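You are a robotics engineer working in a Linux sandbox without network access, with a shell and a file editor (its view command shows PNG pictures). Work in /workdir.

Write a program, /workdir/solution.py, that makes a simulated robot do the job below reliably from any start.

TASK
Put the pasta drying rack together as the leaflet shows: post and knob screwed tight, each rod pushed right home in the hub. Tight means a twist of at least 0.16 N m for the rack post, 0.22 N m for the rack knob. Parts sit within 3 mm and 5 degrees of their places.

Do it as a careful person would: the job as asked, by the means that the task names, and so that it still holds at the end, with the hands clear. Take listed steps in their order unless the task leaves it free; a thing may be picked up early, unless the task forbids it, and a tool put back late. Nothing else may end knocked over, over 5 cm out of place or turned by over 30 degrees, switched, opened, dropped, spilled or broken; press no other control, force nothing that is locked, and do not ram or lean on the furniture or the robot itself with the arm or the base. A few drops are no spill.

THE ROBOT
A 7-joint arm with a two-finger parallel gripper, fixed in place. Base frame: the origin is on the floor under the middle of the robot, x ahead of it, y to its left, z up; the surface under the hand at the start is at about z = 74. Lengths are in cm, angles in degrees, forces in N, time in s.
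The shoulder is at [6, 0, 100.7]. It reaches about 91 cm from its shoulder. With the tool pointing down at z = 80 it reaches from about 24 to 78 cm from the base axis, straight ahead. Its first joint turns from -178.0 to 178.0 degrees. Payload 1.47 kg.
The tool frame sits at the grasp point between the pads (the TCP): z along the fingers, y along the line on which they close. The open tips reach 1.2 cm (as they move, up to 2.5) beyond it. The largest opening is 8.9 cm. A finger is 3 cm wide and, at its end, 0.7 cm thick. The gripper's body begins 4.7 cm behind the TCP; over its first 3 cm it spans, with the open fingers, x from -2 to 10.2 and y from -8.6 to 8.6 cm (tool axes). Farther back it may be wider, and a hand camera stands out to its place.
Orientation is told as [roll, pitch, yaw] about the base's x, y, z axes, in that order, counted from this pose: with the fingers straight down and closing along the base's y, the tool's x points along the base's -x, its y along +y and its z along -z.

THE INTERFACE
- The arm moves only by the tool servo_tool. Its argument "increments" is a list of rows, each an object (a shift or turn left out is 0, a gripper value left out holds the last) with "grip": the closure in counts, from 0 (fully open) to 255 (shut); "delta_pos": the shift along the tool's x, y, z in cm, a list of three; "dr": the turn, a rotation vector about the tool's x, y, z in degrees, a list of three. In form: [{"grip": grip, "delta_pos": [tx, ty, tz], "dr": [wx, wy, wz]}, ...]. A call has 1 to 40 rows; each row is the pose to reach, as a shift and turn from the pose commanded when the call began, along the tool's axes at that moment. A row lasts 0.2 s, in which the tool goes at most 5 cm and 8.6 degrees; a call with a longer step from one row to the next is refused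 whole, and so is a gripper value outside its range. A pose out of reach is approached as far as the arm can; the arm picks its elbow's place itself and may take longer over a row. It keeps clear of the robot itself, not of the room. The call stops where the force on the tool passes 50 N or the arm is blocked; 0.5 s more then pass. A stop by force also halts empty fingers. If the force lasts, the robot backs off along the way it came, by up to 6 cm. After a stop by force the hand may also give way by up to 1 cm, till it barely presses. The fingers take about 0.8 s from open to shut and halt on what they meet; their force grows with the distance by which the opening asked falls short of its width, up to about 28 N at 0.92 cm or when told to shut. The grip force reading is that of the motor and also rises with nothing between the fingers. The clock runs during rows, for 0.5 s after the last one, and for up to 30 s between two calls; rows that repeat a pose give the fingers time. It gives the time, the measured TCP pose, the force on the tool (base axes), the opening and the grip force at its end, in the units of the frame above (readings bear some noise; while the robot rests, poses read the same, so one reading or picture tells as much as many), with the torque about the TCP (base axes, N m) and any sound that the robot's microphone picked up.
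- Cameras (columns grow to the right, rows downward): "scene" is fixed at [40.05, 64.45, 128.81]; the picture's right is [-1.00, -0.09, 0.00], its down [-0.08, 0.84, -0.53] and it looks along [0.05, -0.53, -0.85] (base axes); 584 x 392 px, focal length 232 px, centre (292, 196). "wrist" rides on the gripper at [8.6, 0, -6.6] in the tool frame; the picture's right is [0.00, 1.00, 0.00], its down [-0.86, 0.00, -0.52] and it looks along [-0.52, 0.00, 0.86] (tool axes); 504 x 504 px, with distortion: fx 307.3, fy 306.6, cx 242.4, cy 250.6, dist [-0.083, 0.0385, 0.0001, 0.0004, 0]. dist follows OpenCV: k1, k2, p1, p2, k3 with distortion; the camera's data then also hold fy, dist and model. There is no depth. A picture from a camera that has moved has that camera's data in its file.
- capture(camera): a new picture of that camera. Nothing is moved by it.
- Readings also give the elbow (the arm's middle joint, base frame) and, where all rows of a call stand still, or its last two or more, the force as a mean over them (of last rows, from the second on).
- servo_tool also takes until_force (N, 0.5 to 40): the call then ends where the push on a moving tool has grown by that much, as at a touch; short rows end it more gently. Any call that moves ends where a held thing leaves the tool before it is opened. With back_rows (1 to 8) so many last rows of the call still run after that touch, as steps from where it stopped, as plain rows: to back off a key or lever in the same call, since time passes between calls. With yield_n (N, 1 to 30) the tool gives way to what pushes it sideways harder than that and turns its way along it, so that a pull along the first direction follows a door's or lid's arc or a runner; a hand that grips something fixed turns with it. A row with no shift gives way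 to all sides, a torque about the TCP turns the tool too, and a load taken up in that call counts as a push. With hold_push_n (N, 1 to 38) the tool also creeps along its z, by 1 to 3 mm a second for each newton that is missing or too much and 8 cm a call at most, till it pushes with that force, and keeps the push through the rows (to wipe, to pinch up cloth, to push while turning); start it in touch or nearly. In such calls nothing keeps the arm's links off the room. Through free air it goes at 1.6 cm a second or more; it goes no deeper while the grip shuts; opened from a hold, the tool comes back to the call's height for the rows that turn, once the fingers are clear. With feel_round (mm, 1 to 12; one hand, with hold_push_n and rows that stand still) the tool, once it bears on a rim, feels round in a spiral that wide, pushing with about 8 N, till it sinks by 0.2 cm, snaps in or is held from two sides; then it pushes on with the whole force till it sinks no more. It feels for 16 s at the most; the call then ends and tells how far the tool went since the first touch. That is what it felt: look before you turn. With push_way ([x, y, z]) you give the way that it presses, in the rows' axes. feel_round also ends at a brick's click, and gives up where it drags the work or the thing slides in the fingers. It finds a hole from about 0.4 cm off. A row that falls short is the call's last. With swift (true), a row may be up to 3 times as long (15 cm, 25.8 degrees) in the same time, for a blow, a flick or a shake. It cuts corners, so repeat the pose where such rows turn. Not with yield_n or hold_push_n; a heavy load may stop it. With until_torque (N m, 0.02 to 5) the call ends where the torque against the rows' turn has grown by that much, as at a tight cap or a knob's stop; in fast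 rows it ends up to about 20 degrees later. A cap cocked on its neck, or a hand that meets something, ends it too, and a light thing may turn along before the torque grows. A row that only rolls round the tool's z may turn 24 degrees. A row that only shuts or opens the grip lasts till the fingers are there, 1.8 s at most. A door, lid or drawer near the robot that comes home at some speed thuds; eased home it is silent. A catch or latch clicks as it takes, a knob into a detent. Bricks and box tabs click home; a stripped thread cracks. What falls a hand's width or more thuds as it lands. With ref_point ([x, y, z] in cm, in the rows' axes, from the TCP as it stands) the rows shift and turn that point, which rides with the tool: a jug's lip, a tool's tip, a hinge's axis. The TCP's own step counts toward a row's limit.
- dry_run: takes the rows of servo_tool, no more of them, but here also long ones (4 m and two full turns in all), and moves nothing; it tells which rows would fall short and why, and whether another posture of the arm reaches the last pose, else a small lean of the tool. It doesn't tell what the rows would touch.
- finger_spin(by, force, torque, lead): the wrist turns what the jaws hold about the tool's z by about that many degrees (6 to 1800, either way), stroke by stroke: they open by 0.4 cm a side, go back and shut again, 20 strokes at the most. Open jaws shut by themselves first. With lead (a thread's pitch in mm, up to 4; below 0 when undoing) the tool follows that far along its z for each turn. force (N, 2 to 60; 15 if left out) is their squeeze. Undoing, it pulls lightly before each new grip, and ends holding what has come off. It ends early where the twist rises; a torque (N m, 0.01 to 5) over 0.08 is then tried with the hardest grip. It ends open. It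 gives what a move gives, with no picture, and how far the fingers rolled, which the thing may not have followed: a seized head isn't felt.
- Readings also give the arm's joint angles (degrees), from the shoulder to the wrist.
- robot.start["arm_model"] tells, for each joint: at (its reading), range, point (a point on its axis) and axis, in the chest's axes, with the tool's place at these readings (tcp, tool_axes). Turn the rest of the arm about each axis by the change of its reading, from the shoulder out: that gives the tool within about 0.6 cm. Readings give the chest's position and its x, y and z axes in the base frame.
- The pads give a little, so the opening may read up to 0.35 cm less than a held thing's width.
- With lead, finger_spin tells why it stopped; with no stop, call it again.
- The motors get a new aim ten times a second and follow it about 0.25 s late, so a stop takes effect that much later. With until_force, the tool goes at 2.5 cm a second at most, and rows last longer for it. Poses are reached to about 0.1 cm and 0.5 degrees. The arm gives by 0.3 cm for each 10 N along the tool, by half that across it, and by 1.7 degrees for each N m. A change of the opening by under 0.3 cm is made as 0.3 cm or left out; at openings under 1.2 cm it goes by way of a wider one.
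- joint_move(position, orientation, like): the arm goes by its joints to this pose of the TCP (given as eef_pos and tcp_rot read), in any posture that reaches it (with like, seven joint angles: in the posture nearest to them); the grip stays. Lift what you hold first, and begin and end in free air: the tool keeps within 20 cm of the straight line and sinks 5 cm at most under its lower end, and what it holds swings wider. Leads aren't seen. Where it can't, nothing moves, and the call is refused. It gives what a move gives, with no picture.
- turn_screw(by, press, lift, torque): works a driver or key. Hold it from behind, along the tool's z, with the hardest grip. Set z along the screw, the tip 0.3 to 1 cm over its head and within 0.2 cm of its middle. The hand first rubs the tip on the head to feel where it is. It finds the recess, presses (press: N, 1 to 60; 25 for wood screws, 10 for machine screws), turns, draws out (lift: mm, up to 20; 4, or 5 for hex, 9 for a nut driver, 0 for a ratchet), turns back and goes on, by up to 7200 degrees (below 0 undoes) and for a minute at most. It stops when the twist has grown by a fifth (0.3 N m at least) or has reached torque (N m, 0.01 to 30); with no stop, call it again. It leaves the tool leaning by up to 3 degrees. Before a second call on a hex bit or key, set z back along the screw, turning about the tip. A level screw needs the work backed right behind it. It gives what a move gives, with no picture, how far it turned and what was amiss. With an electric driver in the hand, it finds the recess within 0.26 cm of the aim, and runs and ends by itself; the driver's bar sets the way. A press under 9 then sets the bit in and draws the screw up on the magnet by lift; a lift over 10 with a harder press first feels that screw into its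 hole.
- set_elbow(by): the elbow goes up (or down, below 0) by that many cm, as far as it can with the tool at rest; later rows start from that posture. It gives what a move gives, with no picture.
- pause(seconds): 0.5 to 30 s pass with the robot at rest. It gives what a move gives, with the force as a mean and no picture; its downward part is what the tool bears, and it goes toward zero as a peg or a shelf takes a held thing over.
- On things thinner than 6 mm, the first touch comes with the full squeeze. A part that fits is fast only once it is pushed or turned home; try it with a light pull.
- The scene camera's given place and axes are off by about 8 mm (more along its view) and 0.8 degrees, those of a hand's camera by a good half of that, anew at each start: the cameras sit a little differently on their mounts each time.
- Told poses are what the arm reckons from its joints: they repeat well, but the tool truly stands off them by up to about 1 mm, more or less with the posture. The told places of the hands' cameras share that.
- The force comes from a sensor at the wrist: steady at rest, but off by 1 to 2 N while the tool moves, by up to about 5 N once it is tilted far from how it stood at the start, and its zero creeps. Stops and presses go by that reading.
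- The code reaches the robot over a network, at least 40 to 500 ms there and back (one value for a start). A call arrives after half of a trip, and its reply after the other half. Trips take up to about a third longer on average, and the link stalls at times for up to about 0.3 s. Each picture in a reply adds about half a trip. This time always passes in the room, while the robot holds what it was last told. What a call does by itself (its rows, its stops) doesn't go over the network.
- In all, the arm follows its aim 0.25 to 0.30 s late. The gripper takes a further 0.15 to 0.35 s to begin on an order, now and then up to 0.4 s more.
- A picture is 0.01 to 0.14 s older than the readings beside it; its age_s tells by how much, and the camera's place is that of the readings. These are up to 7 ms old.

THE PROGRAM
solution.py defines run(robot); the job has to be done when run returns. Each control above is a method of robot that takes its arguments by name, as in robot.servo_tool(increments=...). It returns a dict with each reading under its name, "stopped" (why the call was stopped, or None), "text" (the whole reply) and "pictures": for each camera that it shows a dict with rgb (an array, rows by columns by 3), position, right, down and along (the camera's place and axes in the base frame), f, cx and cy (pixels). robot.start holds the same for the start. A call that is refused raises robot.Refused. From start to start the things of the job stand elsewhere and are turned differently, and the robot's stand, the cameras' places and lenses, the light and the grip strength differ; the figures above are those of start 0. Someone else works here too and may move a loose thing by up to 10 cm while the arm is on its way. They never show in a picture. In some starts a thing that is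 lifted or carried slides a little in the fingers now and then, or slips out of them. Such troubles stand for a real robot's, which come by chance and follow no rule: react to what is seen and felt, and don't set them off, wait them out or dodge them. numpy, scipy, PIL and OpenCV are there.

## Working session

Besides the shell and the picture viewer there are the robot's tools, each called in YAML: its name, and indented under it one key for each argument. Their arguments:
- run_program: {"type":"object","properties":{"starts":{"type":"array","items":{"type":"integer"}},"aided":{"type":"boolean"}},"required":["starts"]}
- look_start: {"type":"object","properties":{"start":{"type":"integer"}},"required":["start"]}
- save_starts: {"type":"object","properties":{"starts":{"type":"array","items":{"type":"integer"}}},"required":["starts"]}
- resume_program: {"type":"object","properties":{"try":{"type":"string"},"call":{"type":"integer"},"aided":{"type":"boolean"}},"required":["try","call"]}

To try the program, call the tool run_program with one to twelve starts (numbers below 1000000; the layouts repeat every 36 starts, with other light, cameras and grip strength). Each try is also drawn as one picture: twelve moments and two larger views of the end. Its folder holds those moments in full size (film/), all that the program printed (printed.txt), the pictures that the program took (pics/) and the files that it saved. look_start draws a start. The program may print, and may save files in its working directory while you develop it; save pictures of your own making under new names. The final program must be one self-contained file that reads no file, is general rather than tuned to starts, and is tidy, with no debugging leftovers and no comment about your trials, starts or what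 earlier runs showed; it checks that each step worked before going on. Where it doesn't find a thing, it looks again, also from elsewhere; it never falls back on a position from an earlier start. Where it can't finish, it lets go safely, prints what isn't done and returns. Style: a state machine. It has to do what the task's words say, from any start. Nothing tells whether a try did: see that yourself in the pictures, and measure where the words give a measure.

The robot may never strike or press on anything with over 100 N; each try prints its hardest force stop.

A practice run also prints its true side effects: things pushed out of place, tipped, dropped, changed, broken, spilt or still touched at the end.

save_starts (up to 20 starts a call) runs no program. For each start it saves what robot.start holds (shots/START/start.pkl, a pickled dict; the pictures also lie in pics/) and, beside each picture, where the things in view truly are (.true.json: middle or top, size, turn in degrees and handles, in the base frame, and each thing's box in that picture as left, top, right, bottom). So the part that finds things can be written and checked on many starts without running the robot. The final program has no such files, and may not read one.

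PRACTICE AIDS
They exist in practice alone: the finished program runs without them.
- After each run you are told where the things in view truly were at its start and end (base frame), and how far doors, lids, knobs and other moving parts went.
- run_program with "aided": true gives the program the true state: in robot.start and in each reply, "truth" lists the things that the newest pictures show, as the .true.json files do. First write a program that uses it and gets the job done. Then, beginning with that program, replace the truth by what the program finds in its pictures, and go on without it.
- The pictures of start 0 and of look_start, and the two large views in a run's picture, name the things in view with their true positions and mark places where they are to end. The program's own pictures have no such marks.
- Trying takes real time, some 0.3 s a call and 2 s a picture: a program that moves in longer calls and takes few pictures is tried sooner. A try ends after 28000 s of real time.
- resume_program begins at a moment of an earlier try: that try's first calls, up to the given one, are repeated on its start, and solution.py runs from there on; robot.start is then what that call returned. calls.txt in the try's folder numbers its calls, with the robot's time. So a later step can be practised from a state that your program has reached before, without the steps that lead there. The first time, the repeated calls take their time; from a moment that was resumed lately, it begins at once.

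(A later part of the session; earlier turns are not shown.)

View /workdir/tmp/m_scene0.png

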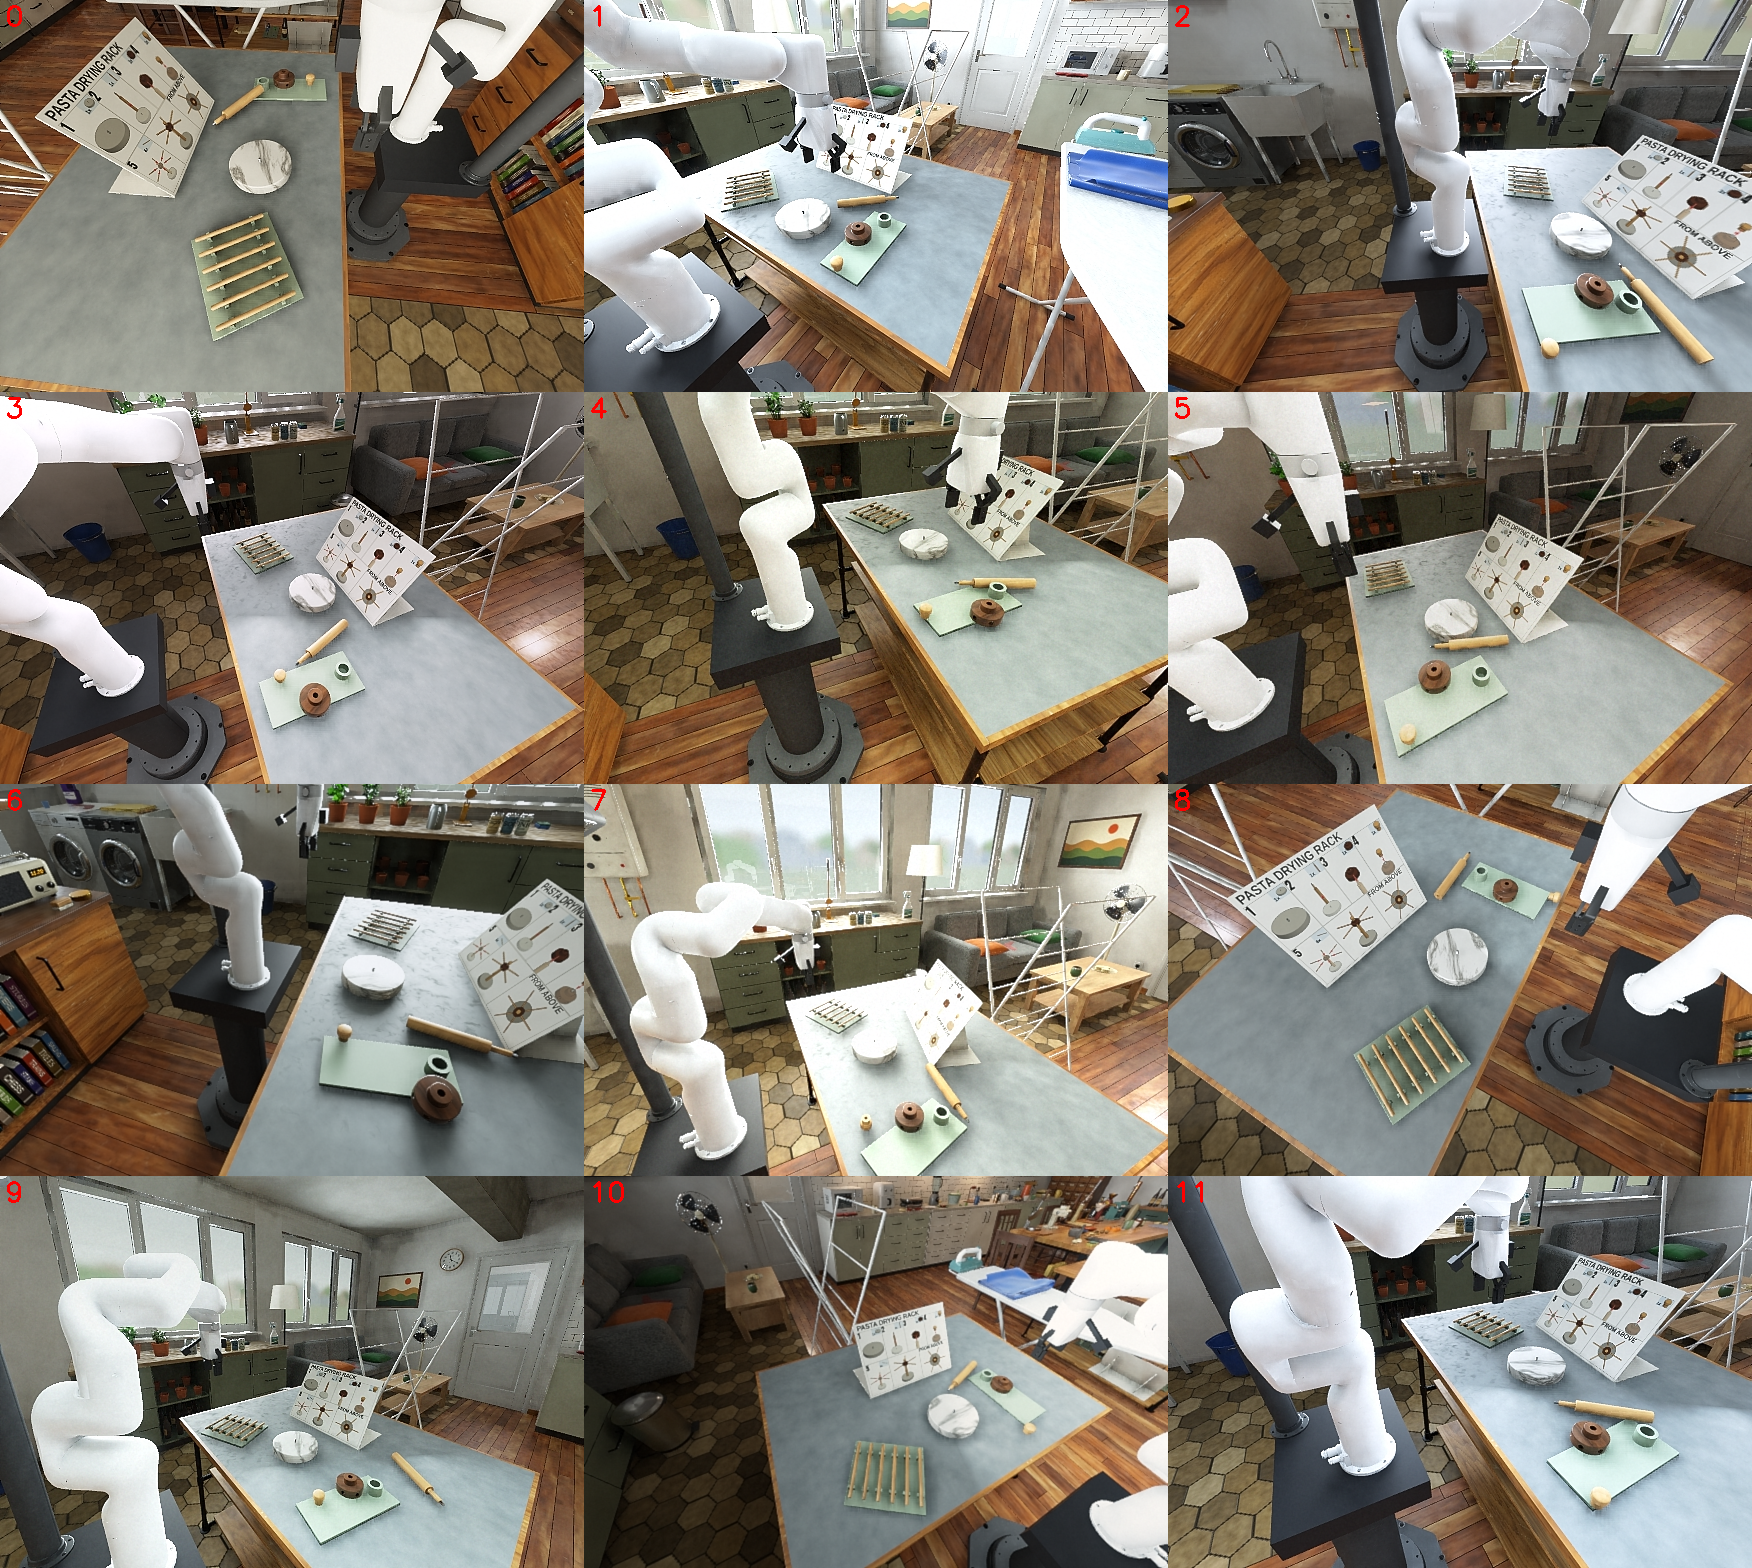

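View /workdir/tmp/m_wrist0.png

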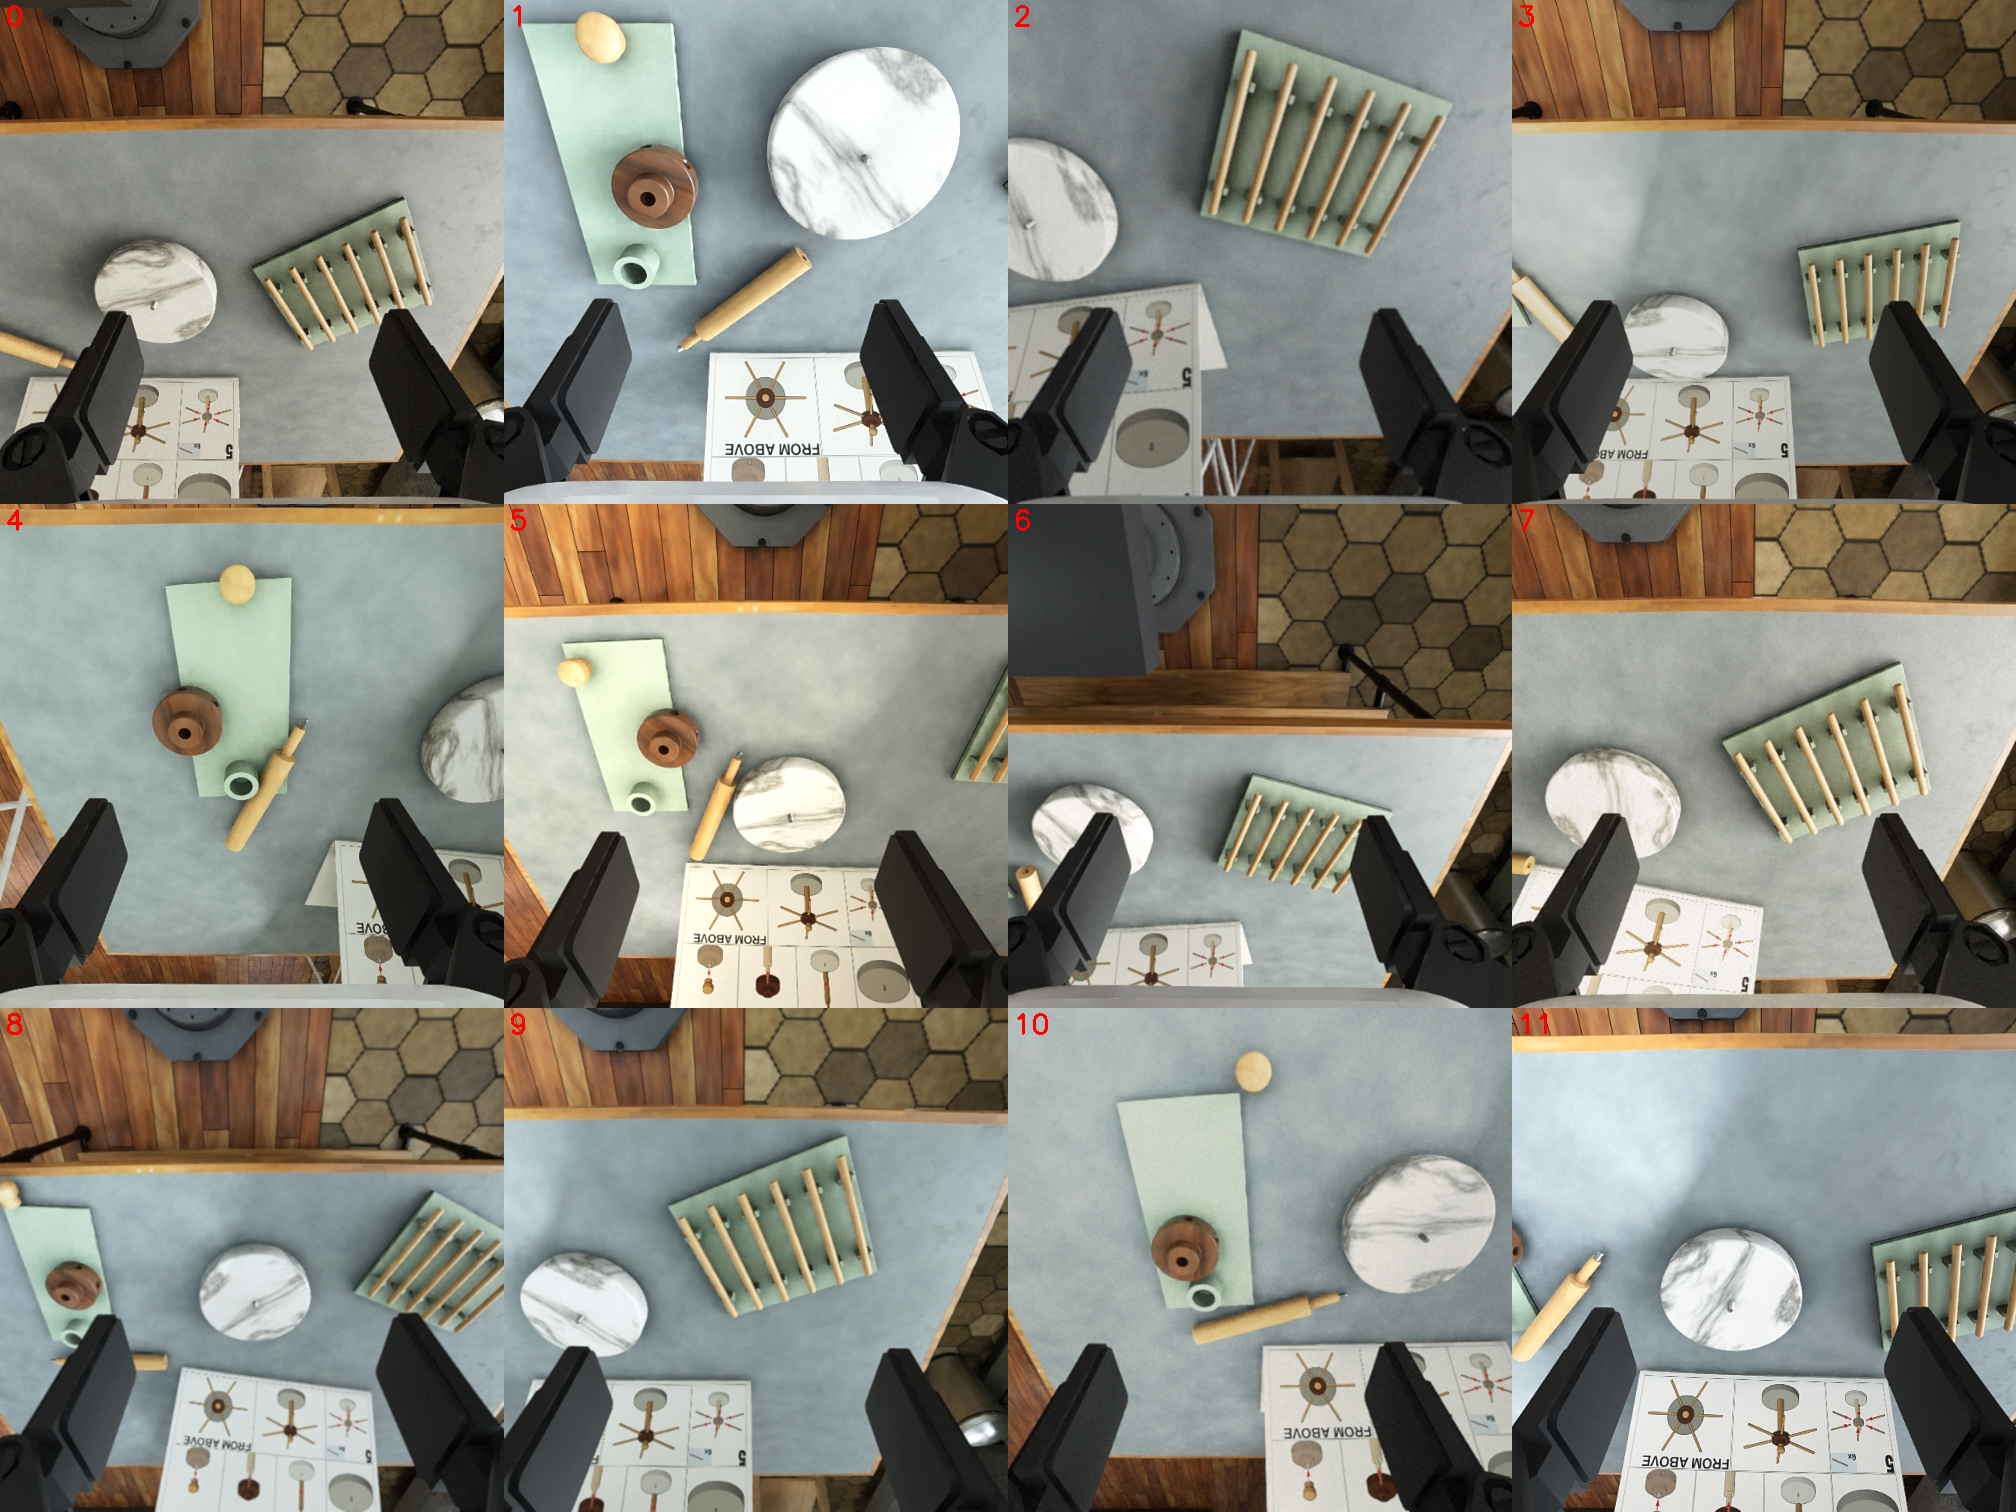

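```bash
cd /workdir && mkdir -p src && cat > src/lib0.py <<'E'
import numpy as np, cv2, pickle, time
from scipy.spatial.transform import Rotation as Rot
R0 = np.diag([-1.0, 1.0, -1.0])
def unit(v):
    v=np.asarray(v,float); return v/np.linalg.norm(v)
def rpy(r,p,y): return Rot.from_euler('xyz',[r,p,y],degrees=True).as_matrix()@R0
def to_rpy(R): return Rot.from_matrix(R@R0).as_euler('xyz',degrees=True)
def rotv(v): return Rot.from_rotvec(np.asarray(v,float),degrees=True).as_matrix()
def frame(z,x):
    z=unit(z); x=np.asarray(x,float); x=unit(x-z*(x@z)); return np.column_stack([x,np.cross(z,x),z])
class A:
    def __init__(s,robot):
        s.r=robot; s.take(robot.start); s.n=0
    def take(s,o,say=False):
        s.o=o
        if 'eef_pos' in o:
            s.p=np.array(o['eef_pos'],float); s.R=rpy(*o['tcp_rot'])
        if say: print(o['text'].replace('\n',' | '))
        return o
    def rows(s,poses,step=4.0,turn=8.0,grip=None):
        rows=[]; p0,R0_=s.p,s.R
        for p,R in poses:
            p=np.asarray(p,float)
            w=Rot.from_matrix(R0_.T@R).as_rotvec(degrees=True)
            n=max(1,int(np.ceil(max(np.linalg.norm(p-p0)/step,np.linalg.norm(w)/turn))))
            for i in range(1,n+1):
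                rows.append((p0+(p-p0)*i/n,R0_@rotv(w*i/n)))
            p0,R0_=p,R
        return rows
    def inc(s,rows,grip=None):
        out=[]
        for p,R in rows:
            d={'delta_pos':[float(x) for x in s.R.T@(p-s.p)],'dr':[float(x) for x in Rot.from_matrix(s.R.T@R).as_rotvec(degrees=True)]}
            if grip is not None: d['grip']=grip
            out.append(d)
        return out
    def go(s,p,R=None,step=4.0,turn=8.0,grip=None,say=False,**kw):
        R=s.R if R is None else R
        while True:
            rows=s.rows([(p,R)],step,turn)
            o=s.take(s.r.servo_tool(increments=s.inc(rows[:40],grip),**kw),say)
            if len(rows)<=40 or o['stopped']: break
        if o['stopped']: print('STOP',o['stopped'])
        return o
    def grip(s,g,say=True):
        return s.take(s.r.servo_tool(increments=[{'grip':g}]),say)
    def cam(s,c,target,down):
        """camera at c looking at target; 'down' is the picture's down direction"""
        al=unit(np.asarray(target,float)-c); d=np.asarray(down,float); d=unit(d-al*(d@al)); r=np.cross(d,al)
        C=np.column_stack([[0,1,0],[-0.856,0,-0.517],[-0.517,0,0.856]])
        R=np.column_stack([r,d,al])@C.T
        R=Rot.from_matrix(R).as_matrix()
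        return np.asarray(c,float)-R@np.array([8.6,0,-6.6]),R
    def shot(s,name,cam='wrist'):
        o=s.r.capture(camera=cam)
        pic=o['pictures'][cam]
        pickle.dump(dict(pic=pic,p=s.p,R=s.R,truth=o.get('truth')),open(name+'.pkl','wb'))
        return o
E
cat > src/ex1.py <<'E'
def run(robot):
    a=A(robot)
    print(robot.start.keys()); print(robot.start.get('truth'))
    print([m for m in dir(robot) if not m.startswith('_')])
    t=time.time()
    o=a.go([45,0,108],rpy(0,0,0),say=True); print(o.keys(), o['pictures'].keys(), time.time()-t)
    for i,y in enumerate((14,-2)):
        a.go(*a.cam([54,y,104],[78,y,88],[0,0,1]),say=True)
        t=time.time()
        o=a.shot(f'leaf{i}'); print(o.keys(),o['text'],time.time()-t); print(o.get('truth'))
    a.go([42,0,100],rpy(0,0,0))
    a.go([44.7,4,84],rpy(0,0,0),say=True); a.shot('foot')
    a.go([44.7,4,92],rpy(0,0,0))
    a.go([48.3,-16.4,92],rpy(0,0,0))
    a.go([48.3,-16.4,84],rpy(0,0,0)); a.shot('hub')
    a.go([42.3,-16.4,83],rpy(0,0,0)); a.shot('hub2')
    a.go([35.3,-18.9,82],rpy(0,0,0)); a.shot('knob')
    a.go([30.3,-18.9,82],rpy(0,-25,0)); a.shot('knob2')
    a.go([30.3,-18.9,90],rpy(0,0,0))
    a.go([60,-8.6,90],rpy(0,0,0)); a.shot('post')
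    a.go([50,-8.6,90],rpy(0,0,0))
    for g in (50,100,150,200,230,255,0):
        a.grip(g); a.shot(f'g{g}')
    print(robot.dry_run(increments=[{'delta_pos':[-60,0,0]}]))
    print(robot.dry_run(increments=[{'dr':[0,0,170]},{'dr':[0,0,-170]}]))
E
cat src/lib0.py src/ex1.py > solution.py
```

```text
(no output)
```

run_program:
  starts: [1]
  aided: true

```text
start 1: the program ran to its end; ended at 49 s after 38 calls; force stops 0; side effects: none; picture: runs/004_start1/film.png
truly, at the start (base frame, cm): marble foot middle [44.7, 4.0, 76.5], turned -46.0 degrees; rack hub middle [48.3, -16.4, 77.1], turned 66.0 degrees; drying rod middle [51.3, 45.4, 76.6], turned 58.0 degrees; drying rod middle [49.2, 42.0, 76.6], turned 58.0 degrees; drying rod middle [47.0, 38.7, 76.6], turned 58.0 degrees; drying rod middle [44.9, 35.3, 76.6], turned 58.0 degrees; drying rod middle [42.8, 31.9, 76.6], turned 58.0 degrees; drying rod middle [40.6, 28.5, 76.6], turned 58.0 degrees; rack post middle [65.4, -8.6, 75.5], turned -46.0 degrees; rack knob middle [35.3, -18.9, 76.7], turned -29.0 degrees; hub board middle [48.0, -20.0, 75.9], turned -90.0 degrees
truly, at the end (base frame, cm): marble foot middle [44.7, 4.0, 76.5], turned -46.0 degrees; rack hub middle [48.3, -16.4, 77.1], turned 66.0 degrees; drying rod middle [51.3, 45.4, 76.6], turned 58.0 degrees; drying rod middle [49.2, 42.0, 76.6], turned 58.0 degrees; drying rod middle [47.0, 38.7, 76.6], turned 58.0 degrees; drying rod middle [44.9, 35.3, 76.6], turned 58.0 degrees; drying rod middle [42.8, 31.9, 76.6], turned 58.0 degrees; drying rod middle [40.6, 28.5, 76.6], turned 58.0 degrees; rack post middle [65.4, -8.6, 75.5], turned -46.0 degrees; rack knob middle [35.3, -18.9, 76.7], turned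 -29.0 degrees; hub board middle [48.0, -20.0, 75.9], turned -90.0 degrees; pasta rack leaflet middle [85.2, 8.5, 87.3], turned -90.0 degrees
, 'size': [3.0, 3.0, 23.6], 'yaw': -46.0, 'tilt': 90, 'foot_top_z': [74.0, 77.0]}, {'name': 'rack knob', 'centre': [35.3, -18.9, 76.7], 'size': [3.4, 3.4, 3.6], 'yaw': -29.0, 'tilt': 0, 'foot_top_z': [74.9, 78.5]}, {'name': 'hub board', 'centre': [48.0, -20.0, 75.9], 'size': [13.0, 28.0, 3.9], 'yaw': -90.0, 'tilt': 0, 'foot_top_z': [74.0, 77.9]}, {'name': 'pasta rack leaflet', 'centre': [85.2, 8.5, 87.3], 'size': [42.0, 19.3, 26.5], 'yaw': -90.0, 'tilt': 0, 'foot_top_z': [74.0, 100.5]}], 'pictures': {}}
{'stopped': None, 'text': 'would fall short: row 1, 2 (row 1: joint 7 at its end (1 is at the shoulder); short by 0.0 cm and 111.0 degrees; another posture of the arm reaches the last pose)', 'would fall short': 'row 1, 2 (row 1: joint 7 at its end (1 is at the shoulder); short by 0.0 cm and 111.0 degrees; another posture of the arm reaches the last pose)', 'truth': [{'name': 'marble foot', 'centre': [44.7, 4.0, 76.5], 'size': [18.0, 18.0, 5.0], 'yaw': -46.0, 'tilt': 0, 'foot_top_z': [74.0, 79.0]}, {'name': 'rack hub', 'centre': [48.3, -16.4, 77.1], 'size': [8.4, 8.4, 4.4], 'yaw': 66.0, 'tilt': 0, 'foot_top_z': [74.9, 79.3]}, {'name': 'drying rod', 'centre': [51.3, 45.4, 76.6], 'size': [1.0, 1.0, 17.0], 'yaw': 58.0, 'tilt': 90, 'foot_top_z': [76.0, 77.2]}, {'name': 'drying rod', 'centre': [49.2, 42.0, 76.6], 'size': [1.0, 1.0, 17.0], 'yaw': 58.0, 'tilt': 90, 'foot_top_z': [76.0, 77.2]}, {'name': 'drying rod', 'centre': [47.0, 38.7, 76.6], 'size': [1.0, 1.0, 17.0], 'yaw': 58.0, 'tilt': 90, 'foot_top_z': [76.0, 77.2]}, {'name': 'drying rod', 'centre': [44.9, 35.3, 76.6], 'size': [1.0, 1.0, 17.0], 'yaw': 58.0, 'tilt': 90, 'foot_top_z':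 [76.0, 77.2]}, {'name': 'drying rod', 'centre': [42.8, 31.9, 76.6], 'size': [1.0, 1.0, 17.0], 'yaw': 58.0, 'tilt': 90, 'foot_top_z': [76.0, 77.2]}, {'name': 'drying rod', 'centre': [40.6, 28.5, 76.6], 'size': [1.0, 1.0, 17.0], 'yaw': 58.0, 'tilt': 90, 'foot_top_z': [76.0, 77.2]}, {'name': 'rack post', 'centre': [65.4, -8.6, 75.5], 'size': [3.0, 3.0, 23.6], 'yaw': -46.0, 'tilt': 90, 'foot_top_z': [74.0, 77.0]}, {'name': 'rack knob', 'centre': [35.3, -18.9, 76.7], 'size': [3.4, 3.4, 3.6], 'yaw': -29.0, 'tilt': 0, 'foot_top_z': [74.9, 78.5]}, {'name': 'hub board', 'centre': [48.0, -20.0, 75.9], 'size': [13.0, 28.0, 3.9], 'yaw': -90.0, 'tilt': 0, 'foot_top_z': [74.0, 77.9]}, {'name': 'pasta rack leaflet', 'centre': [85.2, 8.5, 87.3], 'size': [42.0, 19.3, 26.5], 'yaw': -90.0, 'tilt': 0, 'foot_top_z': [74.0, 100.5]}], 'pictures': {}}
```

```bash
cd /workdir/runs/004_start1 && ls . pics film | tr '\n' ' '; cut -c1-420 printed.txt; head -8 calls.txt | cut -c1-200
cat > /workdir/tmp/show.py <<'E'
import sys,pickle,cv2,numpy as np
# usage: show.py out cols scale files...
out,cols,sc=sys.argv[1],int(sys.argv[2]),float(sys.argv[3])
ims=[]
for f in sys.argv[4:]:
    crop=None
    if ':' in f:
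        f,c=f.split(':'); crop=[int(x) for x in c.split(',')]
    if f.endswith('.pkl'):
        d=pickle.load(open(f,'rb')); im=(d['pic'] if 'pic' in d else d)['rgb'][:,:,::-1].copy()
    else: im=cv2.imread(f)
    if crop: im=im[crop[1]:crop[3],crop[0]:crop[2]]
    im=cv2.resize(im,None,fx=sc,fy=sc,interpolation=cv2.INTER_CUBIC if sc>1 else cv2.INTER_AREA)
    cv2.putText(im,f.split('/')[-1][:-4],(4,14),0,0.45,(0,0,255),1)
    ims.append(im)
h=max(i.shape[0] for i in ims); w=max(i.shape[1] for i in ims)
ims=[cv2.copyMakeBorder(i,0,h-i.shape[0],0,w-i.shape[1],0) for i in ims]
while len(ims)%cols: ims.append(ims[0]*0)
cv2.imwrite(out,np.vstack([np.hstack(ims[i:i+cols]) for i in range(0,len(ims),cols)]))
E
python3 /workdir/tmp/show.py /workdir/tmp/a.png 2 1.6 leaf0.pkl leaf1.pkl; python3 -c "
import cv2; cv2.imwrite('/workdir/tmp/a.png',cv2.imread('/workdir/tmp/a.png')[::-1,::-1])"
python3 /workdir/tmp/show.py /workdir/tmp/b.png 3 1 foot.pkl hub.pkl hub2.pkl knob.pkl knob2.pkl post.pkl g100.pkl g200.pkl g255.pkl
```

```text
.: calls.txt film film.png foot.pkl g0.pkl g100.pkl g150.pkl g200.pkl g230.pkl g255.pkl g50.pkl hub.pkl hub2.pkl knob.pkl knob2.pkl leaf0.pkl leaf1.pkl pics post.pkl printed.txt solution.py  film: 00_0s.png 01_6s.png 02_12s.png 03_12s.png 04_17s.png 05_24s.png 06_30s.png 07_35s.png 08_42s.png 09_42s.png 10_47s.png 11_49s.png  pics: 000_scene.json 000_scene.png 000_wrist.json 000_wrist.png 003_wrist.json 003_wrist.png 006_wrist.json 006_wrist.png 009_wrist.json 009_wrist.png 015_wrist.json 015_wrist.png 017_wrist.json 017_wrist.png 019_wrist.json 019_wrist.png 022_wrist.json 022_wrist.png 025_wrist.json 025_wrist.png 029_wrist.json 029_wrist.png 032_wrist.json 032_wrist.png 034_wrist.json 034_wrist.png 036_wrist.json 036_wrist.png 039_wrist.json 039_wrist.png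 041_wrist.json 041_wrist.png 044_wrist.json 044_wrist.png dict_keys(['stopped', 'text', 'time_s', 'eef_pos', 'tcp_rot', 'contact_force', 'wrist_torque', 'finger_gap', 'finger_force', 'joint angles', 'elbow', 'chest position', 'chest axes', 'truth', 'pictures', 'arm_model'])
[{'name': 'marble foot', 'centre': [44.7, 4.0, 76.5], 'size': [18.0, 18.0, 5.0], 'yaw': -46.0, 'tilt': 0, 'foot_top_z': [74.0, 79.0]}, {'name': 'rack hub', 'centre': [48.3, -16.4, 77.1], 'size': [8.4, 8.4, 4.4], 'yaw': 66.0, 'tilt': 0, 'foot_top_z': [74.9, 79.3]}, {'name': 'drying rod', 'centre': [51.3, 45.4, 76.6], 'size': [1.0, 1.0, 17.0], 'yaw': 58.0, 'tilt': 90, 'foot_top_z': [76.0, 77.2]}, {'name': 'drying rod',
['Refused', 'start']
time_s: 1.4 | eef_pos: [44.91, 0.01, 108.02] | tcp_rot: [-0.1, -0.1, 0.1] | contact_force: [0.1, -0.2, 0.1] | wrist_torque: [0.05, 0.02, -0.02] | finger_gap: 8.89 | finger_force: 0.0 | joint angles: [-89.7, -52.1, 55.8, 112.6, 41.5, 99.8, 141.0] | elbow: [10.21, 21.3, 121.0] | joints allow a turn about the tool's z of: [60.0, -350.0] | chest position: [-0.02, 0.01, 100.7] | chest axes: [[1.0, 0.0, 0.0001], [0.0, 1.0,
dict_keys(['stopped', 'text', 'time_s', 'eef_pos', 'tcp_rot', 'contact_force', 'wrist_torque', 'finger_gap', 'finger_force', 'joint angles', 'elbow', "joints allow a turn about the tool's z of", 'chest position', 'chest axes', 'truth', 'pictures']) dict_keys([]) 0.8740644454956055
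time_s: 3.7 | eef_pos: [64.69, 13.9, 101.64] | tcp_rot: [0.2, -24.9, -0.3] | contact_force: [0.0, -0.6, -0.3] | wrist_torque: [0.07, -0.05, 0.03] | finger_gap: 8.89 | finger_force: 0.1 | joint angles: [-97.0, -61.6, 79.3, 103.0, 70.3, 70.3, 155.3] | elbow: [14.16, 24.5, 115.5] | joints allow a turn about the tool's z of: [20.0, -360.0] | chest position: [-0.02, -0.0, 100.7] | chest axes: [[1.0, 0.0, 0.0], [0.0, 1.0, 
dict_keys(['stopped', 'text', 'taken', 'truth', 'pictures']) taken 0.9444715976715088
[{'name': 'marble foot', 'centre': [44.7, 4.0, 76.5], 'size': [18.0, 18.0, 5.0], 'yaw': -46.0, 'tilt': 0, 'foot_top_z': [74.0, 79.0]}, {'name': 'rack hub', 'centre': [48.3, -16.4, 77.1], 'size': [8.4, 8.4, 4.4], 'yaw': 66.0, 'tilt': 0, 'foot_top_z': [74.9, 79.3]}, {'name': 'drying rod', 'centre': [51.3, 45.4, 76.6], 'size': [1.0, 1.0, 17.0], 'yaw': 58.0, 'tilt': 90, 'foot_top_z': [76.0, 77.2]}, {'name': 'drying rod',
time_s: 6.2 | eef_pos: [64.66, -1.96, 101.66] | tcp_rot: [-0.1, -25.3, 0.1] | contact_force: [-0.4, 0.0, -0.3] | wrist_torque: [0.0, -0.07, 0.0] | finger_gap: 8.89 | finger_force: 0.0 | joint angles: [-109.3, -54.9, 79.8, 107.8, 70.6, 68.6, 136.8] | elbow: [18.61, 20.41, 118.3] | joints allow a turn about the tool's z of: [40.0, -340.0] | chest position: [-0.01, 0.01, 100.7] | chest axes: [[1.0, 0.0, 0.0], [0.0, 1.0,
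dict_keys(['stopped', 'text', 'taken', 'truth', 'pictures']) taken 0.8075201511383057
[{'name': 'marble foot', 'centre': [44.7, 4.0, 76.5], 'size': [18.0, 18.0, 5.0], 'yaw': -46.0, 'tilt': 0, 'foot_top_z': [74.0, 79.0]}, {'name': 'rack hub', 'centre': [48.3, -16.4, 77.1], 'size': [8.4, 8.4, 4.4], 'yaw': 66.0, 'tilt': 0, 'foot_top_z': [74.9, 79.3]}, {'name': 'drying rod', 'centre': [51.3, 45.4, 76.6], 'size': [1.0, 1.0, 17.0], 'yaw': 58.0, 'tilt': 90, 'foot_top_z': [76.0, 77.2]}, {'name': 'drying rod',
time_s: 11.2 | eef_pos: [44.51, 4.0, 83.92] | tcp_rot: [0.2, 0.4, -0.1] | contact_force: [-0.2, 0.4, -0.2] | wrist_torque: [-0.05, -0.02, -0.01] | finger_gap: 8.89 | finger_force: 0.0 | joint angles: [-85.5, -65.7, 82.2, 137.8, 67.8, 77.6, 137.6] | elbow: [9.11, 26.72, 113.4] | joints allow a turn about the tool's z of: [40.0, -350.0] | chest position: [-0.01, 0.01, 100.7] | chest axes: [[1.0, 0.0, 0.0], [0.0, 1.0, 0
time_s: 33.1 | eef_pos: [49.96, -8.51, 89.97] | tcp_rot: [0.2, 0.0, -0.1] | contact_force: [-0.4, 0.0, -0.3] | mean force: [-0.39, -0.01, -0.33] | wrist_torque: [0.01, -0.06, -0.01] | finger_gap: 7.2 | finger_force: 0.0 | joint angles: [-107.3, -38.3, 86.6, 125.0, 43.1, 65.4, 137.1] | elbow: [16.31, 15.49, 123.9] | joints allow a turn about the tool's z of: [50.0, -340.0] | chest position: [-0.01, 0.01, 100.7] | ches
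time_s: 35.3 | eef_pos: [49.96, -8.51, 89.97] | tcp_rot: [0.2, 0.0, -0.1] | contact_force: [-0.4, 0.0, -0.3] | mean force: [-0.42, 0.0, -0.29] | wrist_torque: [0.0, -0.06, -0.01] | finger_gap: 5.41 | finger_force: 0.1 | joint angles: [-107.3, -38.3, 86.6, 125.0, 43.1, 65.4, 137.1] | elbow: [16.31, 15.49, 123.9] | joints allow a turn about the tool's z of: [50.0, -340.0] | chest position: [-0.01, 0.01, 100.7] | chest 
time_s: 37.6 | eef_pos: [49.96, -8.51, 89.97] | tcp_rot: [0.2, 0.0, -0.1] | contact_force: [-0.4, -0.1, -0.2] | mean force: [-0.41, -0.01, -0.29] | wrist_torque: [0.01, -0.06, -0.01] | finger_gap: 3.69 | finger_force: 0.0 | joint angles: [-107.3, -38.3, 86.6, 125.0, 43.1, 65.4, 137.1] | elbow: [16.31, 15.49, 123.9] | joints allow a turn about the tool's z of: [50.0, -340.0] | chest position: [-0.01, 0.01, 100.7] | ch
time_s: 39.9 | eef_pos: [49.96, -8.51, 89.97] | tcp_rot: [0.2, 0.0, -0.1] | contact_force: [-0.4, 0.0, -0.2] | mean force: [-0.4, -0.01, -0.26] | wrist_torque: [-0.01, -0.05, -0.02] | finger_gap: 1.87 | finger_force: 0.0 | joint angles: [-107.3, -38.3, 86.6, 125.0, 43.1, 65.4, 137.1] | elbow: [16.31, 15.49, 123.9] | joints allow a turn about the tool's z of: [50.0, -340.0] | chest position: [-0.01, 0.01, 100.7] | che
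time_s: 42.0 | eef_pos: [49.96, -8.51, 89.97] | tcp_rot: [0.2, 0.0, -0.1] | contact_force: [-0.4, 0.0, -0.3] | mean force: [-0.4, 0.01, -0.25] | wrist_torque: [0.01, -0.06, -0.01] | finger_gap: 0.81 | finger_force: 0.0 | joint angles: [-107.3, -38.3, 86.6, 125.0, 43.1, 65.4, 137.1] | elbow: [16.31, 15.49, 123.9] | joints allow a turn about the tool's z of: [50.0, -340.0] | chest position: [-0.01, 0.01, 100.7] | chest
time_s: 44.2 | eef_pos: [49.96, -8.51, 89.97] | tcp_rot: [0.2, 0.0, -0.1] | contact_force: [-0.3, 0.0, -0.2] | mean force: [-0.39, 0.02, -0.22] | wrist_torque: [0.0, -0.04, -0.01] | finger_gap: 0.0 | finger_force: 22.2 | joint angles: [-107.3, -38.3, 86.6, 125.0, 43.1, 65.4, 137.1] | elbow: [16.31, 15.49, 123.9] | joints allow a turn about the tool's z of: [50.0, -340.0] | chest position: [-0.01, 0.01, 100.7] | chest
time_s: 47.0 | eef_pos: [49.96, -8.51, 89.97] | tcp_rot: [0.2, 0.0, -0.1] | contact_force: [-0.5, 0.1, -0.2] | mean force: [-0.4, 0.05, -0.21] | wrist_torque: [0.0, -0.06, -0.02] | finger_gap: 8.89 | finger_force: 0.0 | joint angles: [-107.3, -38.3, 86.6, 125.0, 43.1, 65.4, 137.1] | elbow: [16.31, 15.49, 123.9] | joints allow a turn about the tool's z of: [50.0, -340.0] | chest position: [-0.01, 0.01, 100.7] | chest 
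{'stopped': None, 'text': 'would fall short: row 1 (row 1: joint 1 at its end (1 is at the shoulder); short by 33.6 cm and 0.0 degrees; no clear posture reaches the last pose from here)', 'would fall short': 'row 1 (row 1: joint 1 at its end (1 is at the shoulder); short by 33.6 cm and 0.0 degrees; no clear posture reaches the last pose from here)', 'truth': [{'name': 'marble foot', 'centre': [44.7, 4.0, 76.5], 'size
{'stopped': None, 'text': 'would fall short: row 1, 2 (row 1: joint 7 at its end (1 is at the shoulder); short by 0.0 cm and 111.0 degrees; another posture of the arm reaches the last pose)', 'would fall short': 'row 1, 2 (row 1: joint 7 at its end (1 is at the shoulder); short by 0.0 cm and 111.0 degrees; another posture of the arm reaches the last pose)', 'truth': [{'name': 'marble foot', 'centre': [44.7, 4.0, 76.5
1 1.4 s servo_tool
2 3.7 s servo_tool
3 4.2 s capture
4 6.2 s servo_tool
5 6.6 s capture
6 8.9 s servo_tool
7 11.2 s servo_tool
8 11.6 s capture
```

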